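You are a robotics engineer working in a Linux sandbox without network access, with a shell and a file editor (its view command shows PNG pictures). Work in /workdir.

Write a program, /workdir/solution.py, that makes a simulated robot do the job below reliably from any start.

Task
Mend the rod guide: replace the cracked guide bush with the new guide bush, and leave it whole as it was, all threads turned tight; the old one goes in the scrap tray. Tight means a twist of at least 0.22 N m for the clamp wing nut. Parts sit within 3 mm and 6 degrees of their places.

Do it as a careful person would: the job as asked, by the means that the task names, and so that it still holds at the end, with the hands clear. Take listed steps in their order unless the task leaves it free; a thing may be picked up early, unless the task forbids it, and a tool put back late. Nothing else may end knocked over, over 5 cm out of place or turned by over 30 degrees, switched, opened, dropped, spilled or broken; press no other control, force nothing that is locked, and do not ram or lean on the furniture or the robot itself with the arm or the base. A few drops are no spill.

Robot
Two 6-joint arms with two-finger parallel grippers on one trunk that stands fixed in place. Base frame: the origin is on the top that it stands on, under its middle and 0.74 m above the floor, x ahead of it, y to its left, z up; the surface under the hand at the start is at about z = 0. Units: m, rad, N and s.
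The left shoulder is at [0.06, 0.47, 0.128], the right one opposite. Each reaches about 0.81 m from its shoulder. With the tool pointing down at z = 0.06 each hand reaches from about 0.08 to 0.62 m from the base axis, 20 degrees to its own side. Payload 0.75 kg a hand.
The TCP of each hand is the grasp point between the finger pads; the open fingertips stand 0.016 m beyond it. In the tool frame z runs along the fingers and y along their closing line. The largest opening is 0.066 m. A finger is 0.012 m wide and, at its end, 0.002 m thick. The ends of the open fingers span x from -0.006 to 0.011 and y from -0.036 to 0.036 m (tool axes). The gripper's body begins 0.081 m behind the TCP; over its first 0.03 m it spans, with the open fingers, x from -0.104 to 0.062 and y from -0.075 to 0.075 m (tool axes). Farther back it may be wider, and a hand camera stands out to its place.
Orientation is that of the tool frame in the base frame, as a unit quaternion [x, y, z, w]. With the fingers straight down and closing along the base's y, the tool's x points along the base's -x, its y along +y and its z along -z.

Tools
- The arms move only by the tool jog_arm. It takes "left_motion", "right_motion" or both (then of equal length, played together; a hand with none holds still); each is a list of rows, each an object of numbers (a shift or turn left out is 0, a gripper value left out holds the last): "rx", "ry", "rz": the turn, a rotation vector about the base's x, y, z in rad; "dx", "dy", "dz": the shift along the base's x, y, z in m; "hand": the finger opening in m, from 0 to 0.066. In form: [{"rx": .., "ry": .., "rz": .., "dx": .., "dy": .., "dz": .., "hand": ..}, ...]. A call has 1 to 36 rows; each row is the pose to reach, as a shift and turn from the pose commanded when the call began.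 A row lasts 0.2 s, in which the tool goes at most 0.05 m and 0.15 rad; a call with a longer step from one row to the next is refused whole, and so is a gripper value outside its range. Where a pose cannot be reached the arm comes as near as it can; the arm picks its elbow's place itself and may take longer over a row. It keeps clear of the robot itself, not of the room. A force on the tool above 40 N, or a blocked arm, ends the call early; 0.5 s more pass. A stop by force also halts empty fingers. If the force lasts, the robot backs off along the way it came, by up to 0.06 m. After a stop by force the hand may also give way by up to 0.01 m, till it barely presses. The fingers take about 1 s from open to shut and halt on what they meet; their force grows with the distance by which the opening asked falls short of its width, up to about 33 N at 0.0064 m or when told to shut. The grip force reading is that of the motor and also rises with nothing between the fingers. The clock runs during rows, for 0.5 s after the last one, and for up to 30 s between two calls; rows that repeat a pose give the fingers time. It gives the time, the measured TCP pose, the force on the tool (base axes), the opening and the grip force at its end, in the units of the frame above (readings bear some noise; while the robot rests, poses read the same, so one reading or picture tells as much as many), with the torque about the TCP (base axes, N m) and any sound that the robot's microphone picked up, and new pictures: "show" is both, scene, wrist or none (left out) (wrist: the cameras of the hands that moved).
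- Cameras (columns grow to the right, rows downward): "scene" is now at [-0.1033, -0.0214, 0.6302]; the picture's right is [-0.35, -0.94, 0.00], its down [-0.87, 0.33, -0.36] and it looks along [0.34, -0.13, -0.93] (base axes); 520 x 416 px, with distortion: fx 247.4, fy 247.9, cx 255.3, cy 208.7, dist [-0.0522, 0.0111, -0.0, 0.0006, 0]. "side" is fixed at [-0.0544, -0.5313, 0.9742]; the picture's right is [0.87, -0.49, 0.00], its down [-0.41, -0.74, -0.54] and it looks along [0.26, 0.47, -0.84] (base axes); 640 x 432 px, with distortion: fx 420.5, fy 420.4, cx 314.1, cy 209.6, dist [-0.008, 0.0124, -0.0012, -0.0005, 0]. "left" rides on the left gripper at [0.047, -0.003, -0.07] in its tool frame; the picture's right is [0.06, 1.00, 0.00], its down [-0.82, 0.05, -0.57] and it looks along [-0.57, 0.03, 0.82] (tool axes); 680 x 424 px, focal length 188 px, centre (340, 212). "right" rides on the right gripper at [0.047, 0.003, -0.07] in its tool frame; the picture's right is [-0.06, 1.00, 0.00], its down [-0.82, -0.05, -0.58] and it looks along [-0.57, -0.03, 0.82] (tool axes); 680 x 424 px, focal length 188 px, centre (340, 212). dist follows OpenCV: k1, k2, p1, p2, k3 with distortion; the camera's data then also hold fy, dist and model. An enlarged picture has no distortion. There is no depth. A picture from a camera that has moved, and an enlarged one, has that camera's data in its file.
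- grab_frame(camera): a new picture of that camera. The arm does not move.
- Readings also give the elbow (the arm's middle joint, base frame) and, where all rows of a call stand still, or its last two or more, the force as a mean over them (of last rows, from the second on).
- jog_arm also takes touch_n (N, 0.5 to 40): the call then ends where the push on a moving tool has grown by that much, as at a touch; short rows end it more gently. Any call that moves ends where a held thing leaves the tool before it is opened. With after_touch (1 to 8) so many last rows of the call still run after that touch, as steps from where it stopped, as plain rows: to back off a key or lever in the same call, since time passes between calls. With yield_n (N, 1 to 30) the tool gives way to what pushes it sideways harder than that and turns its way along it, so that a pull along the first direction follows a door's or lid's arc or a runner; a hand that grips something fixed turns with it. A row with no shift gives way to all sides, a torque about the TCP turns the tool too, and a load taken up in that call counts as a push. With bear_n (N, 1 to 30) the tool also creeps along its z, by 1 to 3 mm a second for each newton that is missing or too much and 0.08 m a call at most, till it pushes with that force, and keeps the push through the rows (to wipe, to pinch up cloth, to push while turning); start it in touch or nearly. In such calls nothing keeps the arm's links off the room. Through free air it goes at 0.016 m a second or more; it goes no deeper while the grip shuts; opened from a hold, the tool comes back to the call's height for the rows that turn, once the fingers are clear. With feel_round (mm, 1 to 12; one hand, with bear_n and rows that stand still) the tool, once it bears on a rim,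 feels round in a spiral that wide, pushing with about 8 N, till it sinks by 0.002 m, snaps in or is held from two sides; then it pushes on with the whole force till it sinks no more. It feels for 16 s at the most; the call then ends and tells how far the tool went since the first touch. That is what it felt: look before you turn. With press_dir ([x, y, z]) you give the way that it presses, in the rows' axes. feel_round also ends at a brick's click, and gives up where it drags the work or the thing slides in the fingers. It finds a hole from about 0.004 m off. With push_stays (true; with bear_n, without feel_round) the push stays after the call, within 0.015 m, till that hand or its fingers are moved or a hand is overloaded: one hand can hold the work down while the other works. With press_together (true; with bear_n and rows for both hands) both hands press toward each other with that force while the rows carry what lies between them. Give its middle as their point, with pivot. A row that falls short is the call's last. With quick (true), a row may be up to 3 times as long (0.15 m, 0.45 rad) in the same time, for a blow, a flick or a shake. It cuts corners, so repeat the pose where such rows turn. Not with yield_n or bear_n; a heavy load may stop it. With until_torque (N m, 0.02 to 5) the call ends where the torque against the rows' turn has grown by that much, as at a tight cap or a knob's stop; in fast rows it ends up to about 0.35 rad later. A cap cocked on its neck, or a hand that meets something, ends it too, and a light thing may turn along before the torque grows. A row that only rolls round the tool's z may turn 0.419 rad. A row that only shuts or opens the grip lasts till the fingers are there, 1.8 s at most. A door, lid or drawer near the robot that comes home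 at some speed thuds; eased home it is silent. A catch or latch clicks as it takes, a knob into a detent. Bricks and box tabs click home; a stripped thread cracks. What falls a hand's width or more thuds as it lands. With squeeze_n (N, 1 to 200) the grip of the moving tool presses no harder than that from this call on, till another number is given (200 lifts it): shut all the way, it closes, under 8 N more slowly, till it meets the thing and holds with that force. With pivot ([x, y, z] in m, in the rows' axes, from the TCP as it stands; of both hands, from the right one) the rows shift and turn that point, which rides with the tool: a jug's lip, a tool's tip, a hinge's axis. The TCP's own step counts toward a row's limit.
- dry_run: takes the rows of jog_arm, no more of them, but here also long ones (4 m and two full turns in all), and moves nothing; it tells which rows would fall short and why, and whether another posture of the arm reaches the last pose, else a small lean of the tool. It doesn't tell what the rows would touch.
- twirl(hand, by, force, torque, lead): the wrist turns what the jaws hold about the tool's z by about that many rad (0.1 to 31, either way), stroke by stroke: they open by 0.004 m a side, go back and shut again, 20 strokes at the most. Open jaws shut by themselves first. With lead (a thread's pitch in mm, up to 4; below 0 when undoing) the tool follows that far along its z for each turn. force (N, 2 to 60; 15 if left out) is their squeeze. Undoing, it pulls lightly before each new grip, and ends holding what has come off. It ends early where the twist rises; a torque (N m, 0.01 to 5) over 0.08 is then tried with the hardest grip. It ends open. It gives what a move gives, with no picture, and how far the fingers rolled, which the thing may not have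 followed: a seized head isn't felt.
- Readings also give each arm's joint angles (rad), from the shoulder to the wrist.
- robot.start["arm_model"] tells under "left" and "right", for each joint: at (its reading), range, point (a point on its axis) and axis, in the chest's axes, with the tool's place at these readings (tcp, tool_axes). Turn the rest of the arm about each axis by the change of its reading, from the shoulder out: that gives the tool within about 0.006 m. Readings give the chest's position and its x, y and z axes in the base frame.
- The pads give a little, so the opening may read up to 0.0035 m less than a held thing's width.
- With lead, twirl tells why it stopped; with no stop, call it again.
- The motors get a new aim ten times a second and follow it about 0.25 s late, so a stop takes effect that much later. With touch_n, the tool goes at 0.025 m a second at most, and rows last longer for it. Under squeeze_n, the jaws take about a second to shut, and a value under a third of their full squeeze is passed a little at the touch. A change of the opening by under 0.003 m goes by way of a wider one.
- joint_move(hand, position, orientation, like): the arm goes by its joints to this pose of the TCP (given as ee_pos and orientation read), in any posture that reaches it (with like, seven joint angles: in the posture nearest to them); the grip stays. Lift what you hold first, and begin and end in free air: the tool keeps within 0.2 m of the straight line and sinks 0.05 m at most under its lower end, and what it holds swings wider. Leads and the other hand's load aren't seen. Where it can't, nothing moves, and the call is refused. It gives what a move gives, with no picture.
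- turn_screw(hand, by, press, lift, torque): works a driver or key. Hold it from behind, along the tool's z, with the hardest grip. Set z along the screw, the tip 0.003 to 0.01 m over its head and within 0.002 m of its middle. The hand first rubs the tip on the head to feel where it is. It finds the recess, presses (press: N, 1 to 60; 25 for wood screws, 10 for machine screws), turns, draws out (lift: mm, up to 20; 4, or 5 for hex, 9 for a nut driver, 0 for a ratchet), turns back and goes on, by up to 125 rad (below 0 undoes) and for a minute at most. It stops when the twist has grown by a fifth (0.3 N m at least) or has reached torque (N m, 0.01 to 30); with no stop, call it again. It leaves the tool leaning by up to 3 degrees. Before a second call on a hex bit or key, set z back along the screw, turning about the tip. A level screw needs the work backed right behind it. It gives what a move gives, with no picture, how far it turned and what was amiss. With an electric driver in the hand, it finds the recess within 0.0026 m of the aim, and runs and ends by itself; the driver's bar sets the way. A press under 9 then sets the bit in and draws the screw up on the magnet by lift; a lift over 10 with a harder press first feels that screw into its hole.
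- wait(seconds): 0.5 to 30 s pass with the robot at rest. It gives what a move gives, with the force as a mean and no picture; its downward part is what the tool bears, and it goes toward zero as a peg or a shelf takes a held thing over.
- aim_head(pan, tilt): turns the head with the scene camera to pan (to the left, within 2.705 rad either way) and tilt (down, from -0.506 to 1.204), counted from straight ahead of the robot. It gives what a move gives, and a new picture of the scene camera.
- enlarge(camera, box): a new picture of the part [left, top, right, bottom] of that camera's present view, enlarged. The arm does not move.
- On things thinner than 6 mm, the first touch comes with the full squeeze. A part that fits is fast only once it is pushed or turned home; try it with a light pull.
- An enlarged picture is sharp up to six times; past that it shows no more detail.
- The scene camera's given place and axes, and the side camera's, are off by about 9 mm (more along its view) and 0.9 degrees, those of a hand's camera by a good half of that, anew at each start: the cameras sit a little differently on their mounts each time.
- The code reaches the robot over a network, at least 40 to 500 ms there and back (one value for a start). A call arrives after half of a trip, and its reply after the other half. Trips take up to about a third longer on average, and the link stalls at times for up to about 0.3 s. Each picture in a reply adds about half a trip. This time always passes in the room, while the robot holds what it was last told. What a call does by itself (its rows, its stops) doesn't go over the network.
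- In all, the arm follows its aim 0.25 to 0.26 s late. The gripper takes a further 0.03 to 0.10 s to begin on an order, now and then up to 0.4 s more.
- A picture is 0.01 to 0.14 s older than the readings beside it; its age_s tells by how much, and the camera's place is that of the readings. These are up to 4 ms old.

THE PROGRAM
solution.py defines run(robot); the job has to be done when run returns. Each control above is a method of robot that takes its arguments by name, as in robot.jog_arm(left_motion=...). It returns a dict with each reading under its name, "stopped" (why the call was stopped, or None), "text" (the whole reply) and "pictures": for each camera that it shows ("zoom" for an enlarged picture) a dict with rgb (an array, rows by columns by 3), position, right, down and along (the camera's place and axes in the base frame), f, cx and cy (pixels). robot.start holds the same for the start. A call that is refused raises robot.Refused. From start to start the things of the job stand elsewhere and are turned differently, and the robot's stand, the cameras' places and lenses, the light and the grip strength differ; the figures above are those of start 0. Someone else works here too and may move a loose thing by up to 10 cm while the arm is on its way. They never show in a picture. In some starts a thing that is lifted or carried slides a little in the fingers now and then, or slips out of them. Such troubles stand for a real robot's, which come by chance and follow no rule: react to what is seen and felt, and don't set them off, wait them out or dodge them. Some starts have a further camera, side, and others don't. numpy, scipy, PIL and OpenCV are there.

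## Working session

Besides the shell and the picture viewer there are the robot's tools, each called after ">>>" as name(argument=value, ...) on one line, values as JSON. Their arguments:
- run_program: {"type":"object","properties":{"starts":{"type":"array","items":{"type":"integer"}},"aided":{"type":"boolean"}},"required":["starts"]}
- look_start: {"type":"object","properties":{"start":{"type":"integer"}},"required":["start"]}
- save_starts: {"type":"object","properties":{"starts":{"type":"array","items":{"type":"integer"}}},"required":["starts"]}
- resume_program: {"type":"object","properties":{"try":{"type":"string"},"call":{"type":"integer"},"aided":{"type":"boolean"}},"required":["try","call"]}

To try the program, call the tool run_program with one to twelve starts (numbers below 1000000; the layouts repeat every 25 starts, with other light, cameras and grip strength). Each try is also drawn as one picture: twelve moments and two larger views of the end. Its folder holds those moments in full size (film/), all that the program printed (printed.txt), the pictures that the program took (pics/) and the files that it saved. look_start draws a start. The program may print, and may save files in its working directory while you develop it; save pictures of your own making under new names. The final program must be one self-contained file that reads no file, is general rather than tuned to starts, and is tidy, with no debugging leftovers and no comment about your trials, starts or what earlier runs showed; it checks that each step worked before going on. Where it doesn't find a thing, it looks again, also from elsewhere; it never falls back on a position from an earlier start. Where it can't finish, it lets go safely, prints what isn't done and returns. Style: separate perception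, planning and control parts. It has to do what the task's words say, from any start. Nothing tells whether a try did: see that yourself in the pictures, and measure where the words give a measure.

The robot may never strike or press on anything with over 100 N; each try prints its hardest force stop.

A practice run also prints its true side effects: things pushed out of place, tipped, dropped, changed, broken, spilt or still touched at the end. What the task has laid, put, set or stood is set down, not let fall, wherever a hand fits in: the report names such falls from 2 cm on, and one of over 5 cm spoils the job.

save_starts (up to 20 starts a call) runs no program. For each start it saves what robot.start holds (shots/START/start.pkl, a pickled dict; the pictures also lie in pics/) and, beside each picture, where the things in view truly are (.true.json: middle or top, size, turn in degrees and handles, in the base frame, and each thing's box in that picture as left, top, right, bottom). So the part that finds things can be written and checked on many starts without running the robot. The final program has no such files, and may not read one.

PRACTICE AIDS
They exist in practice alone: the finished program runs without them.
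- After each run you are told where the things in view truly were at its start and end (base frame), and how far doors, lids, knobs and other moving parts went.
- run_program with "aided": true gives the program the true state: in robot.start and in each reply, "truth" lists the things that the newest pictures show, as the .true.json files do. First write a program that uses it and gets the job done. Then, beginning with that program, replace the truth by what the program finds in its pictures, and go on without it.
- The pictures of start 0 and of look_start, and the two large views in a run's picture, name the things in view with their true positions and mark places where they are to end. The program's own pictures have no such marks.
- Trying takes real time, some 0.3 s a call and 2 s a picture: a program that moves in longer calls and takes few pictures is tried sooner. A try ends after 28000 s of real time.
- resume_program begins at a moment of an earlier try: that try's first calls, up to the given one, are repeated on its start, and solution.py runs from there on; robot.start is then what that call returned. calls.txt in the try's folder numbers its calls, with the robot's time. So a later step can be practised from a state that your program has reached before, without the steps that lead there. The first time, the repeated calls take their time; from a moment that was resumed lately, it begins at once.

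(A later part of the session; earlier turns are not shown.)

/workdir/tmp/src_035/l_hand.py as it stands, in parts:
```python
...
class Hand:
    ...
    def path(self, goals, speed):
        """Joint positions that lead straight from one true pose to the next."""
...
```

>>> run_program(starts=[224,234,212,218,223,201,202,210,216,213,219,222])

```text
start 224: the program ran to its end; ended at 1075 s after 508 calls; force stops 0; side effects: none; picture: runs/035_start224/film.png
truly, at the start (base frame, m): rod guide middle [0.242, -0.035, 0.038], turned -54.0 degrees; new guide bush middle [0.066, 0.142, 0.027], turned 167.0 degrees; shift rod middle [0.251, -0.048, 0.042], turned -54.0 degrees; bush clamp middle [0.218, -0.002, 0.051], turned -54.0 degrees; clamp wing nut middle [0.184, -0.027, 0.071], turned -54.0 degrees; clamp wing nut middle [0.252, 0.023, 0.071], turned -54.0 degrees; cracked guide bush middle [0.218, -0.002, 0.042], turned -54.0 degrees; scrap tray top [0.097, -0.281, 0.004], turned -61.0 degrees; blue work t-shirt middle [0.404, 0.557, 0.048], its own corners (two of the hem, then the upper outer ends) [[0.42, 0.581, 0.071], [0.314, 0.531, 0.005], [0.39, 0.574, 0.005], [0.468, 0.439, 0.005]], the middle of its top edge [0.419, 0.511, 0.01], 13% lying open; wash basket middle [0.398, 0.55, 0.02], turned -90.0 degrees; folded work t-shirt middle [0.387, -0.594, 0.029], turned -89.0 degrees; folded work t-shirt middle [0.404, -0.589, 0.009], turned -91.0 degrees; first cream parts board middle [0.166, 0.236, 0.013], turned -92.0 degrees; rod guide leaflet middle [0.506, -0.12, 0.133], turned -80.0 degrees; scrap tray middle [0.097, -0.281, 0.015], turned -61.0 degrees
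truly, at the end (base frame, m): rod guide middle [0.242, -0.034, 0.038], turned -54.0 degrees; new guide bush middle [0.218, -0.002, 0.042], turned 127.0 degrees; shift rod middle [0.252, -0.049, 0.042], turned -54.0 degrees; bush clamp middle [0.218, -0.002, 0.051], turned -53.0 degrees; clamp wing nut middle [0.184, -0.027, 0.071], turned -124.0 degrees; clamp wing nut middle [0.252, 0.023, 0.071], turned -165.0 degrees; cracked guide bush middle [0.095, -0.281, 0.021], turned 29.0 degrees; scrap tray top [0.097, -0.281, 0.004], turned -61.0 degrees; scrap tray middle [0.097, -0.281, 0.015], turned -61.0 degrees; first cream parts board middle [0.166, 0.236, 0.013], turned -92.0 degrees; blue work t-shirt middle [0.404, 0.557, 0.048], its own corners (two of the hem, then the upper outer ends) [[0.42, 0.581, 0.071], [0.314, 0.531, 0.005], [0.39, 0.574, 0.005], [0.468, 0.439, 0.005]], the middle of its top edge [0.419, 0.511, 0.01], 13% lying open; wash basket middle [0.398, 0.55, 0.02], turned -90.0 degrees; rod guide leaflet middle [0.506, -0.12, 0.133], turned -80.0 degrees; folded work t-shirt middle [0.387, -0.594, 0.029], turned -89.0 degrees; folded work t-shirt middle [0.404, -0.589, 0.009], turned -91.0 degrees
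The rod guide has its new bush, both wing nuts are tight, and the cracked bush is in the tray.

start 234: the program ran to its end; ended at 1011 s after 468 calls; force stops 0; side effects: none; picture: runs/035_start234/film.png
truly, at the start (base frame, m): rod guide middle [0.197, -0.01, 0.038], turned -134.0 degrees; new guide bush middle [0.227, 0.206, 0.027], turned 28.0 degrees; shift rod middle [0.185, -0.022, 0.042], turned -134.0 degrees; bush clamp middle [0.225, 0.019, 0.051], turned -134.0 degrees; clamp wing nut middle [0.195, 0.048, 0.071], turned -134.0 degrees; clamp wing nut middle [0.255, -0.01, 0.071], turned -134.0 degrees; cracked guide bush middle [0.225, 0.019, 0.042], turned -134.0 degrees; scrap tray top [0.086, -0.23, 0.004], turned -93.0 degrees; rod guide leaflet middle [0.467, 0.096, 0.133], turned -94.0 degrees; first cream parts board middle [0.191, 0.274, 0.013], turned -87.0 degrees; scrap tray middle [0.086, -0.23, 0.015], turned -93.0 degrees
truly, at the end (base frame, m): rod guide middle [0.197, -0.01, 0.038], turned -134.0 degrees; new guide bush middle [0.225, 0.019, 0.042], turned 46.0 degrees; shift rod middle [0.185, -0.023, 0.042], turned -134.0 degrees; bush clamp middle [0.225, 0.019, 0.051], turned -134.0 degrees; clamp wing nut middle [0.195, 0.048, 0.071], turned 64.0 degrees; clamp wing nut middle [0.255, -0.01, 0.071], turned 4.0 degrees; cracked guide bush middle [0.089, -0.23, 0.021], turned 177.0 degrees; scrap tray top [0.087, -0.229, 0.004], turned -93.0 degrees; first cream parts board middle [0.191, 0.274, 0.013], turned -87.0 degrees; scrap tray middle [0.087, -0.229, 0.015], turned -93.0 degrees; folded work t-shirt middle [0.387, -0.544, 0.029], turned -89.0 degrees; folded work t-shirt middle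 [0.404, -0.539, 0.009], turned -91.0 degrees; rod guide leaflet middle [0.467, 0.096, 0.133], turned -94.0 degrees; blue work t-shirt middle [0.404, 0.607, 0.048], its own corners (two of the hem, then the upper outer ends) [[0.42, 0.631, 0.071], [0.314, 0.581, 0.005], [0.39, 0.624, 0.005], [0.468, 0.49, 0.005]], the middle of its top edge [0.419, 0.562, 0.01], 13% lying open; wash basket middle [0.398, 0.6, 0.02], turned -90.0 degrees
The rod guide has its new bush, both wing nuts are tight, and the cracked bush is in the tray.

start 212: the program ran to its end; ended at 888 s after 458 calls; force stops 0; side effects: none; picture: runs/035_start212/film.png
truly, at the start (base frame, m): rod guide middle [0.261, -0.017, 0.038], turned -54.0 degrees; new guide bush middle [0.154, 0.24, 0.027], turned 176.0 degrees; shift rod middle [0.27, -0.031, 0.042], turned -54.0 degrees; bush clamp middle [0.237, 0.015, 0.051], turned -54.0 degrees; clamp wing nut middle [0.203, -0.01, 0.071], turned -54.0 degrees; clamp wing nut middle [0.271, 0.04, 0.071], turned -54.0 degrees; cracked guide bush middle [0.237, 0.015, 0.042], turned -54.0 degrees; scrap tray top [0.056, -0.247, 0.004], turned -95.0 degrees; rod guide leaflet middle [0.535, -0.017, 0.133], turned -103.0 degrees; first cream parts board middle [0.21, 0.263, 0.013], turned -99.0 degrees; scrap tray middle [0.056, -0.247, 0.015], turned -95.0 degrees; folded work t-shirt middle [0.387, -0.544, 0.029], turned -89.0 degrees; folded work t-shirt middle [0.404, -0.539, 0.009], turned -91.0 degrees
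truly, at the end (base frame, m): rod guide middle [0.261, -0.017, 0.038], turned -54.0 degrees; new guide bush middle [0.237, 0.015, 0.042], turned 126.0 degrees; shift rod middle [0.271, -0.031, 0.042], turned -54.0 degrees; bush clamp middle [0.237, 0.016, 0.051], turned -54.0 degrees; clamp wing nut middle [0.203, -0.01, 0.071], turned 41.0 degrees; clamp wing nut middle [0.271, 0.04, 0.071], turned -97.0 degrees; cracked guide bush middle [0.055, -0.248, 0.021], turned -5.0 degrees; scrap tray top [0.056, -0.247, 0.004], turned -95.0 degrees; first cream parts board middle [0.21, 0.263, 0.013], turned -99.0 degrees; scrap tray middle [0.056, -0.247, 0.015], turned -95.0 degrees; folded work t-shirt middle [0.387, -0.544, 0.029], turned -89.0 degrees; folded work t-shirt middle [0.404, -0.539, 0.009], turned -91.0 degrees; blue work t-shirt middle [0.404, 0.607, 0.048], its own corners (two of the hem, then the upper outer ends) [[0.42, 0.631, 0.071], [0.314, 0.581, 0.005], [0.39, 0.624, 0.005], [0.468, 0.49, 0.005]], the middle of its top edge [0.419, 0.562, 0.01], 13% lying open; wash basket middle [0.398, 0.6, 0.02], turned -90.0 degrees
The rod guide has its new bush, both wing nuts are tight, and the cracked bush is in the tray.

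start 218: the program ran to its end; ended at 927 s after 486 calls; force stops 0; side effects: none; picture: runs/035_start218/film.png
truly, at the start (base frame, m): rod guide middle [0.176, 0.038, 0.038], turned -78.0 degrees; new guide bush middle [0.034, 0.175, 0.027], turned 7.0 degrees; shift rod middle [0.179, 0.021, 0.042], turned -78.0 degrees; bush clamp middle [0.167, 0.077, 0.051], turned -78.0 degrees; clamp wing nut middle [0.126, 0.068, 0.071], turned -78.0 degrees; clamp wing nut middle [0.208, 0.086, 0.071], turned -78.0 degrees; cracked guide bush middle [0.167, 0.077, 0.042], turned -78.0 degrees; scrap tray top [0.102, -0.257, 0.004], turned -95.0 degrees; rod guide leaflet middle [0.493, 0.106, 0.133], turned -91.0 degrees; scrap tray middle [0.102, -0.257, 0.015], turned -95.0 degrees; first cream parts board middle [0.13, 0.285, 0.013], turned -90.0 degrees
truly, at the end (base frame, m): rod guide middle [0.175, 0.038, 0.038], turned -78.0 degrees; new guide bush middle [0.167, 0.077, 0.042], turned 102.0 degrees; shift rod middle [0.179, 0.021, 0.042], turned -78.0 degrees; bush clamp middle [0.167, 0.077, 0.051], turned -78.0 degrees; clamp wing nut middle [0.126, 0.068, 0.071], turned 76.0 degrees; clamp wing nut middle [0.208, 0.086, 0.071], turned -106.0 degrees; cracked guide bush middle [0.105, -0.258, 0.021], turned -5.0 degrees; scrap tray top [0.102, -0.257, 0.004], turned -95.0 degrees; first cream parts board middle [0.13, 0.285, 0.013], turned -90.0 degrees; scrap tray middle [0.102, -0.257, 0.015], turned -95.0 degrees; folded work t-shirt middle [0.387, -0.544, 0.029], turned -89.0 degrees; folded work t-shirt middle [0.404, -0.539, 0.009], turned -91.0 degrees; rod guide leaflet middle [0.493, 0.106, 0.133], turned -91.0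 degrees; blue work t-shirt middle [0.404, 0.607, 0.048], its own corners (two of the hem, then the upper outer ends) [[0.42, 0.631, 0.071], [0.314, 0.581, 0.005], [0.39, 0.624, 0.005], [0.468, 0.49, 0.005]], the middle of its top edge [0.419, 0.562, 0.01], 13% lying open; wash basket middle [0.398, 0.6, 0.02], turned -90.0 degrees
The rod guide has its new bush, both wing nuts are tight, and the cracked bush is in the tray.

start 223: the program ran to its end; ended at 1051 s after 495 calls; force stops 0; side effects: none; picture: runs/035_start223/film.png
truly, at the start (base frame, m): rod guide middle [0.288, -0.03, 0.038], turned -84.0 degrees; new guide bush middle [0.124, 0.035, 0.017], turned -167.0 degrees; shift rod middle [0.29, -0.046, 0.042], turned -84.0 degrees; bush clamp middle [0.284, 0.01, 0.051], turned -84.0 degrees; clamp wing nut middle [0.242, 0.005, 0.071], turned -84.0 degrees; clamp wing nut middle [0.326, 0.014, 0.071], turned -84.0 degrees; cracked guide bush middle [0.284, 0.01, 0.042], turned -84.0 degrees; scrap tray top [0.064, -0.172, 0.004], turned -97.0 degrees; rod guide leaflet middle [0.515, 0.068, 0.133], turned -93.0 degrees; first cream parts board middle [0.228, 0.257, 0.013], turned -74.0 degrees; folded work t-shirt middle [0.387, -0.544, 0.029], turned -89.0 degrees; folded work t-shirt middle [0.404, -0.539, 0.009], turned -91.0 degrees; scrap tray middle [0.064, -0.172, 0.015], turned -97.0 degrees
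truly, at the end (base frame, m): rod guide middle [0.288, -0.03, 0.038], turned -84.0 degrees; new guide bush middle [0.284, 0.01, 0.042], turned 96.0 degrees; shift rod middle [0.29, -0.047, 0.042], turned -84.0 degrees; bush clamp middle [0.284, 0.011, 0.051], turned -84.0 degrees; clamp wing nut middle [0.242, 0.005, 0.071], turned 7.0 degrees; clamp wing nut middle [0.326, 0.014, 0.071], turned -81.0 degrees; cracked guide bush middle [0.065, -0.172, 0.021], turned -8.0 degrees; scrap tray top [0.064, -0.172, 0.004], turned -97.0 degrees; first cream parts board middle [0.228, 0.258, 0.013], turned -74.0 degrees; scrap tray middle [0.064, -0.172, 0.015], turned -97.0 degrees; folded work t-shirt middle [0.387, -0.544, 0.029], turned -89.0 degrees; folded work t-shirt middle [0.404, -0.539, 0.009], turned -91.0 degrees; blue work t-shirt middle [0.404, 0.607, 0.048], its own corners (two of the hem, then the upper outer ends) [[0.42, 0.631, 0.071], [0.314, 0.581, 0.005], [0.39, 0.624, 0.005], [0.468, 0.489, 0.005]], the middle of its top edge [0.419, 0.561, 0.01], 13% lying open; wash basket middle [0.398, 0.6, 0.02], turned -90.0 degrees; rod guide leaflet middle [0.515, 0.068, 0.133], turned -93.0 degrees
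The rod guide has its new bush, both wing nuts are tight, and the cracked bush is in the tray.

start 201: the program ran to its end; ended at 886 s after 441 calls; force stops 0; side effects: none; picture: runs/035_start201/film.png
truly, at the start (base frame, m): rod guide middle [0.155, -0.042, 0.038], turned -71.0 degrees; new guide bush middle [0.195, 0.177, 0.027], turned -17.0 degrees; shift rod middle [0.161, -0.057, 0.042], turned -71.0 degrees; bush clamp middle [0.142, -0.004, 0.051], turned -71.0 degrees; clamp wing nut middle [0.102, -0.018, 0.071], turned -71.0 degrees; clamp wing nut middle [0.181, 0.01, 0.071], turned -71.0 degrees; cracked guide bush middle [0.142, -0.004, 0.042], turned -71.0 degrees; scrap tray top [0.232, -0.299, 0.004], turned -55.0 degrees; blue work t-shirt middle [0.404, 0.557, 0.048], its own corners (two of the hem, then the upper outer ends) [[0.42, 0.581, 0.071], [0.314, 0.531, 0.005], [0.39, 0.574, 0.005], [0.468, 0.44, 0.005]], the middle of its top edge [0.419, 0.512, 0.01], 13% lying open; wash basket middle [0.398, 0.55, 0.02], turned -90.0 degrees; folded work t-shirt middle [0.387, -0.594, 0.029], turned -89.0 degrees; folded work t-shirt middle [0.404, -0.589, 0.009], turned -91.0 degrees; scrap tray middle [0.232, -0.299, 0.015], turned -55.0 degrees; first cream parts board middle [0.195, 0.224, 0.013], turned -96.0 degrees; rod guide leaflet middle [0.515, -0.11, 0.133], turned -87.0 degrees
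truly, at the end (base frame, m): rod guide middle [0.155, -0.042, 0.038], turned -71.0 degrees; new guide bush middle [0.142, -0.004, 0.042], turned -71.0 degrees; shift rod middle [0.161, -0.058, 0.042], turned -71.0 degrees; bush clamp middle [0.142, -0.004, 0.051], turned -71.0 degrees; clamp wing nut middle [0.102, -0.018, 0.071], turned -8.0 degrees; clamp wing nut middle [0.181, 0.01, 0.071], turned 36.0 degrees; cracked guide bush middle [0.242, -0.304, 0.021], turned -55.0 degrees; scrap tray top [0.232, -0.299, 0.004], turned -55.0 degrees; scrap tray middle [0.232, -0.299, 0.015], turned -55.0 degrees; first cream parts board middle [0.195, 0.224, 0.013], turned -96.0 degrees; blue work t-shirt middle [0.404, 0.557, 0.048], its own corners (two of the hem, then the upper outer ends) [[0.42, 0.581, 0.071], [0.314, 0.531, 0.005], [0.39, 0.574, 0.005], [0.468, 0.44, 0.005]], the middle of its top edge [0.419, 0.512, 0.01], 13% lying open; wash basket middle [0.398, 0.55, 0.02], turned -90.0 degrees; folded work t-shirt middle [0.387, -0.594, 0.029], turned -89.0 degrees; folded work t-shirt middle [0.404, -0.589, 0.009], turned -91.0 degrees; rod guide leaflet middle [0.515, -0.11, 0.133], turned -87.0 degrees
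The rod guide has its new bush, both wing nuts are tight, and the cracked bush is in the tray.

start 202: the program ran to its end; ended at 1026 s after 476 calls; force stops 0; side effects: none; picture: runs/035_start202/film.png
truly, at the start (base frame, m): rod guide middle [0.219, -0.058, 0.038], turned -132.0 degrees; new guide bush middle [-0.023, 0.135, 0.017], turned -34.0 degrees; shift rod middle [0.208, -0.07, 0.042], turned -132.0 degrees; bush clamp middle [0.246, -0.028, 0.051], turned -132.0 degrees; clamp wing nut middle [0.214, 0.0, 0.071], turned -132.0 degrees; clamp wing nut middle [0.277, -0.057, 0.071], turned -132.0 degrees; cracked guide bush middle [0.246, -0.028, 0.042], turned -132.0 degrees; scrap tray top [0.113, -0.266, 0.004], turned -99.0 degrees; rod guide leaflet middle [0.525, 0.006, 0.133], turned -105.0 degrees; first cream parts board middle [0.18, 0.249, 0.013], turned -93.0 degrees; scrap tray middle [0.113, -0.266, 0.015], turned -99.0 degrees; folded work t-shirt middle [0.387, -0.594, 0.029], turned -89.0 degrees
truly, at the end (base frame, m): rod guide middle [0.219, -0.058, 0.038], turned -132.0 degrees; new guide bush middle [0.245, -0.028, 0.042], turned 48.0 degrees; shift rod middle [0.207, -0.071, 0.042], turned -132.0 degrees; bush clamp middle [0.246, -0.028, 0.051], turned -132.0 degrees; clamp wing nut middle [0.214, 0.0, 0.071], turned 8.0 degrees; clamp wing nut middle [0.277, -0.057, 0.071], turned -34.0 degrees; cracked guide bush middle [0.115, -0.264, 0.021], turned 172.0 degrees; scrap tray top [0.113, -0.267, 0.004], turned -99.0 degrees; first cream parts board middle [0.18, 0.249, 0.013], turned -93.0 degrees; scrap tray middle [0.113, -0.267, 0.015], turned -99.0 degrees; blue work t-shirt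 middle [0.404, 0.557, 0.048], its own corners (two of the hem, then the upper outer ends) [[0.42, 0.581, 0.071], [0.314, 0.531, 0.005], [0.39, 0.574, 0.005], [0.468, 0.44, 0.005]], the middle of its top edge [0.419, 0.512, 0.01], 13% lying open; wash basket middle [0.398, 0.55, 0.02], turned -90.0 degrees; folded work t-shirt middle [0.387, -0.594, 0.029], turned -89.0 degrees; folded work t-shirt middle [0.404, -0.589, 0.009], turned -91.0 degrees
The rod guide has its new bush, both wing nuts are tight, and the cracked bush is in the tray.

start 210: the program ran to its end; ended at 1001 s after 503 calls; force stops 0; side effects: none; picture: runs/035_start210/film.png
truly, at the start (base frame, m): rod guide middle [0.219, -0.048, 0.038], turned -85.0 degrees; new guide bush middle [-0.018, 0.125, 0.017], turned -95.0 degrees; shift rod middle [0.22, -0.064, 0.042], turned -85.0 degrees; bush clamp middle [0.215, -0.008, 0.051], turned -85.0 degrees; clamp wing nut middle [0.173, -0.012, 0.071], turned -85.0 degrees; clamp wing nut middle [0.257, -0.004, 0.071], turned -85.0 degrees; cracked guide bush middle [0.215, -0.008, 0.042], turned -85.0 degrees; scrap tray top [0.173, -0.323, 0.004], turned -98.0 degrees; blue work t-shirt middle [0.404, 0.557, 0.048], its own corners (two of the hem, then the upper outer ends) [[0.42, 0.581, 0.071], [0.314, 0.531, 0.005], [0.39, 0.574, 0.005], [0.468, 0.439, 0.005]], the middle of its top edge [0.419, 0.511, 0.01], 13% lying open; wash basket middle [0.398, 0.55, 0.02], turned -90.0 degrees; folded work t-shirt middle [0.387, -0.594, 0.029], turned -89.0 degrees; folded work t-shirt middle [0.404, -0.589, 0.009], turned -91.0 degrees; scrap tray middle [0.173, -0.323, 0.015], turned -98.0 degrees; first cream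 parts board middle [0.209, 0.223, 0.013], turned -104.0 degrees; rod guide leaflet middle [0.524, -0.077, 0.133], turned -95.0 degrees
truly, at the end (base frame, m): rod guide middle [0.219, -0.048, 0.038], turned -85.0 degrees; new guide bush middle [0.215, -0.008, 0.042], turned 96.0 degrees; shift rod middle [0.22, -0.064, 0.042], turned -84.0 degrees; bush clamp middle [0.215, -0.008, 0.051], turned -85.0 degrees; clamp wing nut middle [0.173, -0.012, 0.071], turned 69.0 degrees; clamp wing nut middle [0.257, -0.004, 0.071], turned -34.0 degrees; cracked guide bush middle [0.178, -0.321, 0.021], turned -9.0 degrees; scrap tray top [0.174, -0.323, 0.004], turned -98.0 degrees; scrap tray middle [0.174, -0.323, 0.015], turned -98.0 degrees; first cream parts board middle [0.209, 0.223, 0.013], turned -104.0 degrees; blue work t-shirt middle [0.404, 0.557, 0.048], its own corners (two of the hem, then the upper outer ends) [[0.42, 0.581, 0.071], [0.314, 0.531, 0.005], [0.39, 0.574, 0.005], [0.468, 0.439, 0.005]], the middle of its top edge [0.419, 0.511, 0.01], 13% lying open; wash basket middle [0.398, 0.55, 0.02], turned -90.0 degrees; folded work t-shirt middle [0.387, -0.594, 0.029], turned -89.0 degrees; folded work t-shirt middle [0.404, -0.589, 0.009], turned -91.0 degrees; rod guide leaflet middle [0.524, -0.077, 0.133], turned -95.0 degrees
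The rod guide has its new bush, both wing nuts are tight, and the cracked bush is in the tray.

start 216: the program ran to its end; ended at 955 s after 497 calls; force stops 0; side effects: none; picture: runs/035_start216/film.png
truly, at the start (base frame, m): rod guide middle [0.219, -0.059, 0.038], turned -73.0 degrees; new guide bush middle [0.321, 0.096, 0.017], turned -85.0 degrees; shift rod middle [0.224, -0.075, 0.042], turned -73.0 degrees; bush clamp middle [0.207, -0.021, 0.051], turned -73.0 degrees; clamp wing nut middle [0.167, -0.034, 0.071], turned -73.0 degrees; clamp wing nut middle [0.247, -0.009, 0.071], turned -73.0 degrees; cracked guide bush middle [0.207, -0.021, 0.042], turned -73.0 degrees; scrap tray top [0.134, -0.292, 0.004], turned -78.0 degrees; blue work t-shirt middle [0.404, 0.557, 0.048], its own corners (two of the hem, then the upper outer ends) [[0.42, 0.581, 0.071], [0.314, 0.531, 0.005], [0.39, 0.574, 0.005], [0.468, 0.439, 0.005]], the middle of its top edge [0.419, 0.511, 0.01], 13% lying open; wash basket middle [0.398, 0.55, 0.02], turned -90.0 degrees; rod guide leaflet middle [0.516, -0.122, 0.133], turned -110.0 degrees; folded work t-shirt middle [0.387, -0.594, 0.029], turned -89.0 degrees; folded work t-shirt middle [0.404, -0.589, 0.009], turned -91.0 degrees; scrap tray middle [0.134, -0.292, 0.015], turned -78.0 degrees; first cream parts board middle [0.202, 0.218, 0.013], turned -81.0 degrees
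truly, at the end (base frame, m): rod guide middle [0.219, -0.059, 0.038], turned -73.0 degrees; new guide bush middle [0.207, -0.021, 0.042], turned 107.0 degrees; shift rod middle [0.225, -0.075, 0.042], turned -72.0 degrees; bush clamp middle [0.208, -0.022, 0.051], turned -73.0 degrees; clamp wing nut middle [0.167, -0.034, 0.071], turned 37.0 degrees; clamp wing nut middle [0.247, -0.009, 0.071], turned -145.0 degrees; cracked guide bush middle [0.129, -0.29, 0.021], turned 13.0 degrees; scrap tray top [0.134, -0.292, 0.004], turned -78.0 degrees; scrap tray middle [0.134, -0.292, 0.015], turned -78.0 degrees; first cream parts board middle [0.202, 0.218, 0.013], turned -81.0 degrees; blue work t-shirt middle [0.404, 0.557, 0.048], its own corners (two of the hem, then the upper outer ends) [[0.42, 0.581, 0.071], [0.314, 0.531, 0.005], [0.39, 0.574, 0.005], [0.468, 0.439, 0.005]], the middle of its top edge [0.419, 0.511, 0.01], 13% lying open; wash basket middle [0.398, 0.55, 0.02], turned -90.0 degrees; folded work t-shirt middle [0.387, -0.594, 0.029], turned -89.0 degrees; folded work t-shirt middle [0.404, -0.589, 0.009], turned -91.0 degrees; rod guide leaflet middle [0.516, -0.122, 0.133], turned -110.0 degrees
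The rod guide has its new bush, both wing nuts are tight, and the cracked bush is in the tray.

start 213: the program ran to its end; ended at 1225 s after 574 calls; force stops 0; side effects: none; picture: runs/035_start213/film.png
truly, at the start (base frame, m): rod guide middle [0.237, -0.065, 0.038], turned -62.0 degrees; new guide bush middle [0.19, 0.099, 0.017], turned 179.0 degrees; shift rod middle [0.244, -0.079, 0.042], turned -62.0 degrees; bush clamp middle [0.218, -0.029, 0.051], turned -62.0 degrees; clamp wing nut middle [0.181, -0.049, 0.071], turned -62.0 degrees; clamp wing nut middle [0.255, -0.01, 0.071], turned -62.0 degrees; cracked guide bush middle [0.218, -0.029, 0.042], turned -62.0 degrees; scrap tray top [0.214, -0.283, 0.004], turned -109.0 degrees; blue work t-shirt middle [0.404, 0.557, 0.048], its own corners (two of the hem, then the upper outer ends) [[0.42, 0.581, 0.071], [0.314, 0.531, 0.005], [0.39, 0.574, 0.005], [0.468, 0.44, 0.005]], the middle of its top edge [0.419, 0.512, 0.01], 13% lying open; wash basket middle [0.398, 0.55, 0.02], turned -90.0 degrees; scrap tray middle [0.214, -0.283, 0.015], turned -109.0 degrees; folded work t-shirt middle [0.387, -0.594, 0.029], turned -89.0 degrees; folded work t-shirt middle [0.404, -0.589, 0.009], turned -91.0 degrees; first cream parts board middle [0.187, 0.238, 0.013], turned -97.0 degrees
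truly, at the end (base frame, m): rod guide middle [0.237, -0.065, 0.038], turned -62.0 degrees; new guide bush middle [0.218, -0.029, 0.042], turned 118.0 degrees; shift rod middle [0.244, -0.079, 0.042], turned -62.0 degrees; bush clamp middle [0.218, -0.029, 0.051], turned 118.0 degrees; clamp wing nut middle [0.181, -0.049, 0.071], turned -133.0 degrees; clamp wing nut middle [0.255, -0.01, 0.071], turned -135.0 degrees; cracked guide bush middle [0.221, -0.281, 0.021], turned -19.0 degrees; scrap tray top [0.214, -0.282, 0.004], turned -109.0 degrees; scrap tray middle [0.214, -0.282, 0.015], turned -109.0 degrees; first cream parts board middle [0.187, 0.238, 0.013], turned -97.0 degrees; blue work t-shirt middle [0.404, 0.557, 0.048], its own corners (two of the hem, then the upper outer ends) [[0.42, 0.581, 0.071], [0.314, 0.531, 0.005], [0.39, 0.574, 0.005], [0.468, 0.44, 0.005]], the middle of its top edge [0.419, 0.512, 0.01], 13% lying open; wash basket middle [0.398, 0.55, 0.02], turned -90.0 degrees; folded work t-shirt middle [0.387, -0.594, 0.029], turned -89.0 degrees; folded work t-shirt middle [0.404, -0.589, 0.009], turned -91.0 degrees
The rod guide has its new bush, both wing nuts are tight, and the cracked bush is in the tray.

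start 219: the program ran to its end; ended at 920 s after 474 calls; force stops 0; side effects: none; picture: runs/035_start219/film.png
truly, at the start (base frame, m): rod guide middle [0.268, -0.065, 0.038], turned -102.0 degrees; new guide bush middle [0.214, 0.188, 0.027], turned -179.0 degrees; shift rod middle [0.264, -0.081, 0.042], turned -102.0 degrees; bush clamp middle [0.276, -0.025, 0.051], turned -102.0 degrees; clamp wing nut middle [0.235, -0.017, 0.071], turned -102.0 degrees; clamp wing nut middle [0.317, -0.034, 0.071], turned -102.0 degrees; cracked guide bush middle [0.276, -0.025, 0.042], turned -102.0 degrees; scrap tray top [0.206, -0.295, 0.004], turned -77.0 degrees; scrap tray middle [0.206, -0.295, 0.015], turned -77.0 degrees; rod guide leaflet middle [0.498, -0.117, 0.133], turned -82.0 degrees; first cream parts board middle [0.212, 0.232, 0.013], turned -85.0 degrees; folded work t-shirt middle [0.387, -0.594, 0.029], turned -89.0 degrees; folded work t-shirt middle [0.404, -0.589, 0.009], turned -91.0 degrees
truly, at the end (base frame, m): rod guide middle [0.268, -0.064, 0.038], turned -102.0 degrees; new guide bush middle [0.276, -0.025, 0.042], turned -102.0 degrees; shift rod middle [0.264, -0.082, 0.042], turned -102.0 degrees; bush clamp middle [0.277, -0.025, 0.051], turned -102.0 degrees; clamp wing nut middle [0.235, -0.017, 0.071], turned -129.0 degrees; clamp wing nut middle [0.317, -0.034, 0.071], turned -3.0 degrees; cracked guide bush middle [0.214, -0.3, 0.021], turned -77.0 degrees; scrap tray top [0.206, -0.295, 0.004], turned -77.0 degrees; scrap tray middle [0.206, -0.295, 0.015], turned -77.0 degrees; first cream parts board middle [0.212, 0.232, 0.013], turned -85.0 degrees; blue work t-shirt middle [0.404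, 0.557, 0.048], its own corners (two of the hem, then the upper outer ends) [[0.42, 0.581, 0.071], [0.314, 0.531, 0.005], [0.39, 0.574, 0.005], [0.468, 0.439, 0.005]], the middle of its top edge [0.419, 0.511, 0.01], 13% lying open; folded work t-shirt middle [0.387, -0.594, 0.029], turned -89.0 degrees; wash basket middle [0.398, 0.55, 0.02], turned -90.0 degrees; folded work t-shirt middle [0.404, -0.589, 0.009], turned -91.0 degrees; rod guide leaflet middle [0.498, -0.117, 0.133], turned -82.0 degrees
The rod guide has its new bush, both wing nuts are tight, and the cracked bush is in the tray.

start 222: the program ran to its end; ended at 910 s after 482 calls; force stops 0; side effects: none; picture: runs/035_start222/film.png
truly, at the start (base frame, m): rod guide middle [0.272, -0.072, 0.038], turned -68.0 degrees; new guide bush middle [0.144, 0.135, 0.027], turned 86.0 degrees; shift rod middle [0.278, -0.087, 0.042], turned -68.0 degrees; bush clamp middle [0.257, -0.035, 0.051], turned -68.0 degrees; clamp wing nut middle [0.218, -0.05, 0.071], turned -68.0 degrees; clamp wing nut middle [0.296, -0.019, 0.071], turned -68.0 degrees; cracked guide bush middle [0.257, -0.035, 0.042], turned -68.0 degrees; scrap tray top [0.206, -0.305, 0.004], turned -99.0 degrees; blue work t-shirt middle [0.404, 0.557, 0.048], its own corners (two of the hem, then the upper outer ends) [[0.42, 0.581, 0.071], [0.314, 0.531, 0.005], [0.39, 0.574, 0.005], [0.468, 0.44, 0.005]], the middle of its top edge [0.419, 0.512, 0.01], 13% lying open; wash basket middle [0.398, 0.55, 0.02], turned -90.0 degrees; scrap tray middle [0.206, -0.305, 0.015], turned -99.0 degrees; rod guide leaflet middle [0.499, -0.12, 0.133], turned -93.0 degrees; first cream parts board middle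 [0.161, 0.207, 0.013], turned -77.0 degrees; folded work t-shirt middle [0.387, -0.594, 0.029], turned -89.0 degrees; folded work t-shirt middle [0.404, -0.589, 0.009], turned -91.0 degrees
truly, at the end (base frame, m): rod guide middle [0.272, -0.072, 0.038], turned -68.0 degrees; new guide bush middle [0.257, -0.034, 0.042], turned -68.0 degrees; shift rod middle [0.278, -0.088, 0.042], turned -68.0 degrees; bush clamp middle [0.257, -0.035, 0.051], turned -68.0 degrees; clamp wing nut middle [0.218, -0.05, 0.071], turned -138.0 degrees; clamp wing nut middle [0.296, -0.019, 0.071], turned -142.0 degrees; cracked guide bush middle [0.21, -0.305, 0.021], turned -9.0 degrees; scrap tray top [0.206, -0.305, 0.004], turned -99.0 degrees; scrap tray middle [0.206, -0.305, 0.015], turned -99.0 degrees; first cream parts board middle [0.161, 0.207, 0.013], turned -77.0 degrees; blue work t-shirt middle [0.404, 0.557, 0.048], its own corners (two of the hem, then the upper outer ends) [[0.42, 0.581, 0.071], [0.314, 0.531, 0.005], [0.39, 0.574, 0.005], [0.468, 0.44, 0.005]], the middle of its top edge [0.419, 0.512, 0.01], 13% lying open; wash basket middle [0.398, 0.55, 0.02], turned -90.0 degrees; folded work t-shirt middle [0.387, -0.594, 0.029], turned -89.0 degrees; folded work t-shirt middle [0.404, -0.589, 0.009], turned -91.0 degrees; rod guide leaflet middle [0.499, -0.12, 0.133], turned -93.0 degrees
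The rod guide has its new bush, both wing nuts are tight, and the cracked bush is in the tray.
```

```bash
cd /workdir; cmp solution.py tmp/final_035.py && echo same; ls runs/035_start213 runs/035_start213/film; head -c 900 runs/035_start213/calls.txt; echo; for d in runs/035_*; do echo "$d: $(wc -l < $d/calls.txt) $(grep -ciE 'stopp|left the tool|thud|crack' $d/calls.txt) zooms $(ls $d/pics/*zoom.png | wc -l) scene $(ls $d/pics/*scene.png | wc -l)"; done; grep -nE "open\(|pickle|truth|note\(|print\(" solution.py
```

```text
same
runs/035_start213:
calls.txt
film
film.png
pics
printed.txt
solution.py

runs/035_start213/film:
00_0s.png
01_24s.png
02_83s.png
03_125s.png
04_186s.png
05_296s.png
06_411s.png
07_640s.png
08_749s.png
09_878s.png
10_1083s.png
11_1225s.png
1 3.5 s jog_arm
2 5.1 s jog_arm
3 6.8 s jog_arm
4 8.7 s jog_arm
5 8.9 s enlarge
6 12.4 s jog_arm
7 14.1 s jog_arm
8 15.8 s jog_arm
9 18.1 s jog_arm
10 18.3 s enlarge
11 20.0 s aim_head
12 20.3 s enlarge
13 22.4 s aim_head
14 22.6 s enlarge
15 24.1 s aim_head
16 24.3 s enlarge
17 29.0 s jog_arm
18 35.7 s jog_arm
19 39.1 s jog_arm
20 39.4 s enlarge
21 42.1 s jog_arm
22 43.5 s jog_arm
23 46.0 s jog_arm
24 49.8 s jog_arm
25 50.1 s enlarge
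26 53.7 s jog_arm
27 57.0 s jog_arm
28 60.4 s jog_arm
29 63.6 s jog_arm
30 67.1 s jog_arm
31 70.8 s jog_arm
32 71.0 s enlarge
33 72.4 s jog_arm
34 75.8 s jog_arm
35 79.1 s jog_arm
36 82.5 s jog_arm
37 85.8 s jog_arm
38 89.2 s jog_arm
39 92.9 s jog_arm
40 93.2 s enlarge
41 94.5 s jog_arm
42 98.0 s jog_arm
43 101.4 s jog_arm
44 104.9 s jog_arm
45 108.1 s jog_arm
46 111.6 s jog_arm
47 115.4 s jog_arm
48 115.7 s enlarge
49 117.6 s jog_arm
50 121.5 s jog_arm
51 
runs/035_start201: 441 0 zooms 77 scene 4
runs/035_start202: 476 0 zooms 82 scene 4
runs/035_start210: 503 0 zooms 84 scene 4
runs/035_start212: 458 0 zooms 79 scene 4
runs/035_start213: 574 0 zooms 120 scene 4
runs/035_start216: 497 0 zooms 81 scene 4
runs/035_start218: 486 0 zooms 80 scene 4
runs/035_start219: 474 0 zooms 86 scene 4
runs/035_start222: 482 0 zooms 83 scene 4
runs/035_start223: 495 0 zooms 85 scene 4
runs/035_start224: 508 0 zooms 82 scene 4
runs/035_start234: 468 0 zooms 78 scene 4
2337:                print(f"While standing clear: {trouble}.")
2352:            print(f"Stopped, because {trouble}. Not done: {'; '.join(name for name, _ in steps[index:])}.")
2354:    print("The rod guide has its new bush, both wing nuts are tight, and the cracked bush is in the tray.")
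```

View /workdir/runs/035_start213/film.png

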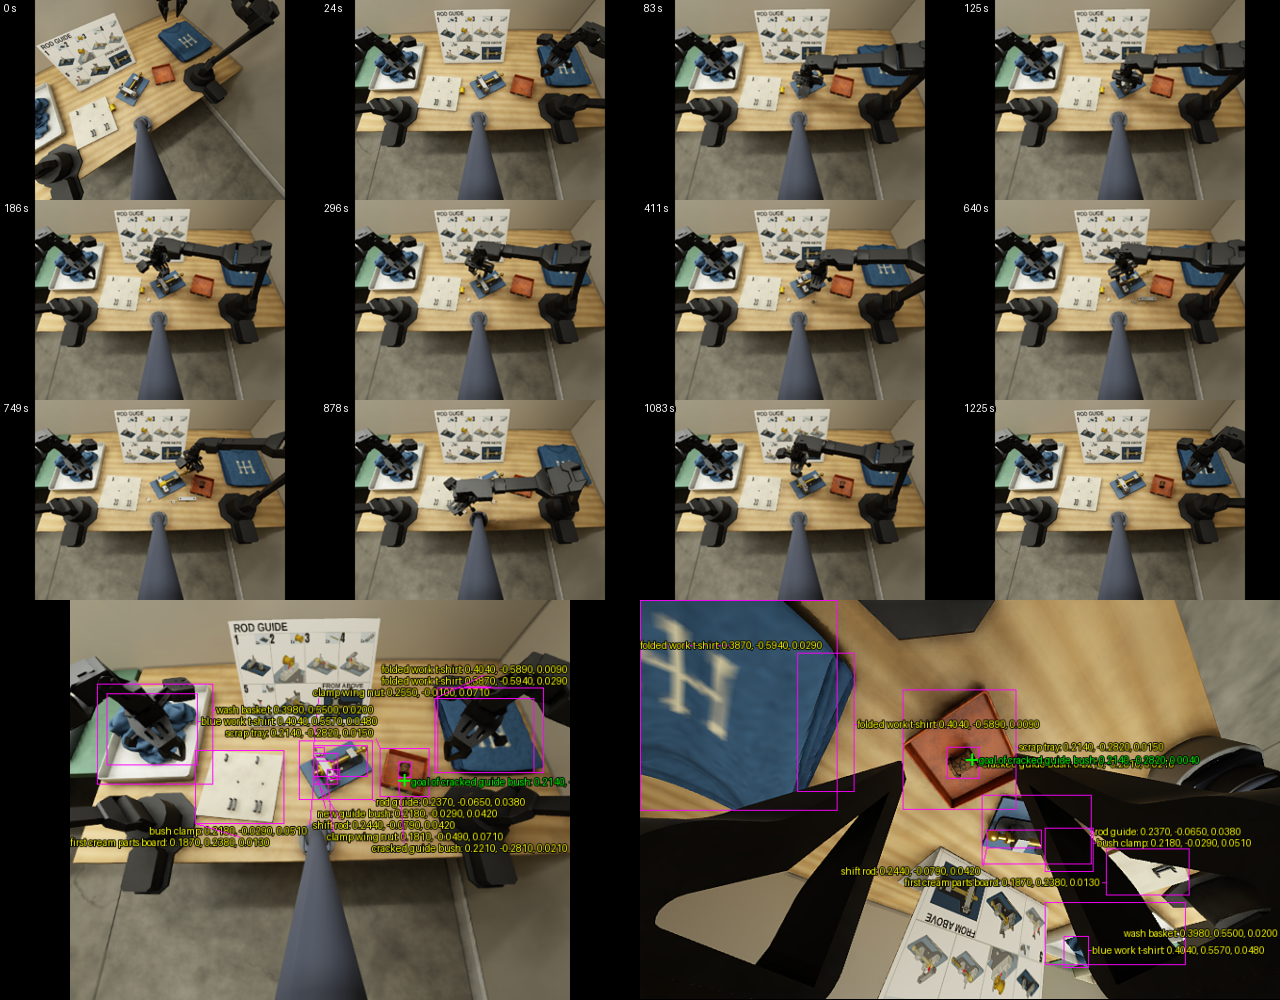

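```bash
cd /workdir && cat > tmp/q10.py <<'EOF'
import glob,os,sys,cv2,numpy as np
for s in sys.argv[1:]:
    F=sorted(glob.glob(f'runs/035_start{s}/pics/*zoom.png'),key=lambda f:int(os.path.basename(f).split('_')[0]))[5:]
    ims=[]
    for f in F:
        im=cv2.resize(cv2.imread(f),(150,94),interpolation=cv2.INTER_AREA); im=np.clip(im*1.35,0,255).astype(np.uint8)
        cv2.putText(im,os.path.basename(f).split('_')[0],(2,11),0,.38,(0,255,255),1); ims.append(im)
    ims+=[ims[0]*0]*(-len(ims)%11)
    cv2.imwrite(f'tmp/z{s}.png',np.vstack([np.hstack(ims[i:i+11]) for i in range(0,len(ims),11)]))
EOF
python3 tmp/q10.py 224 234 212 218 223 201 202 210 216 213 219 222
```

```text
(no output)
```

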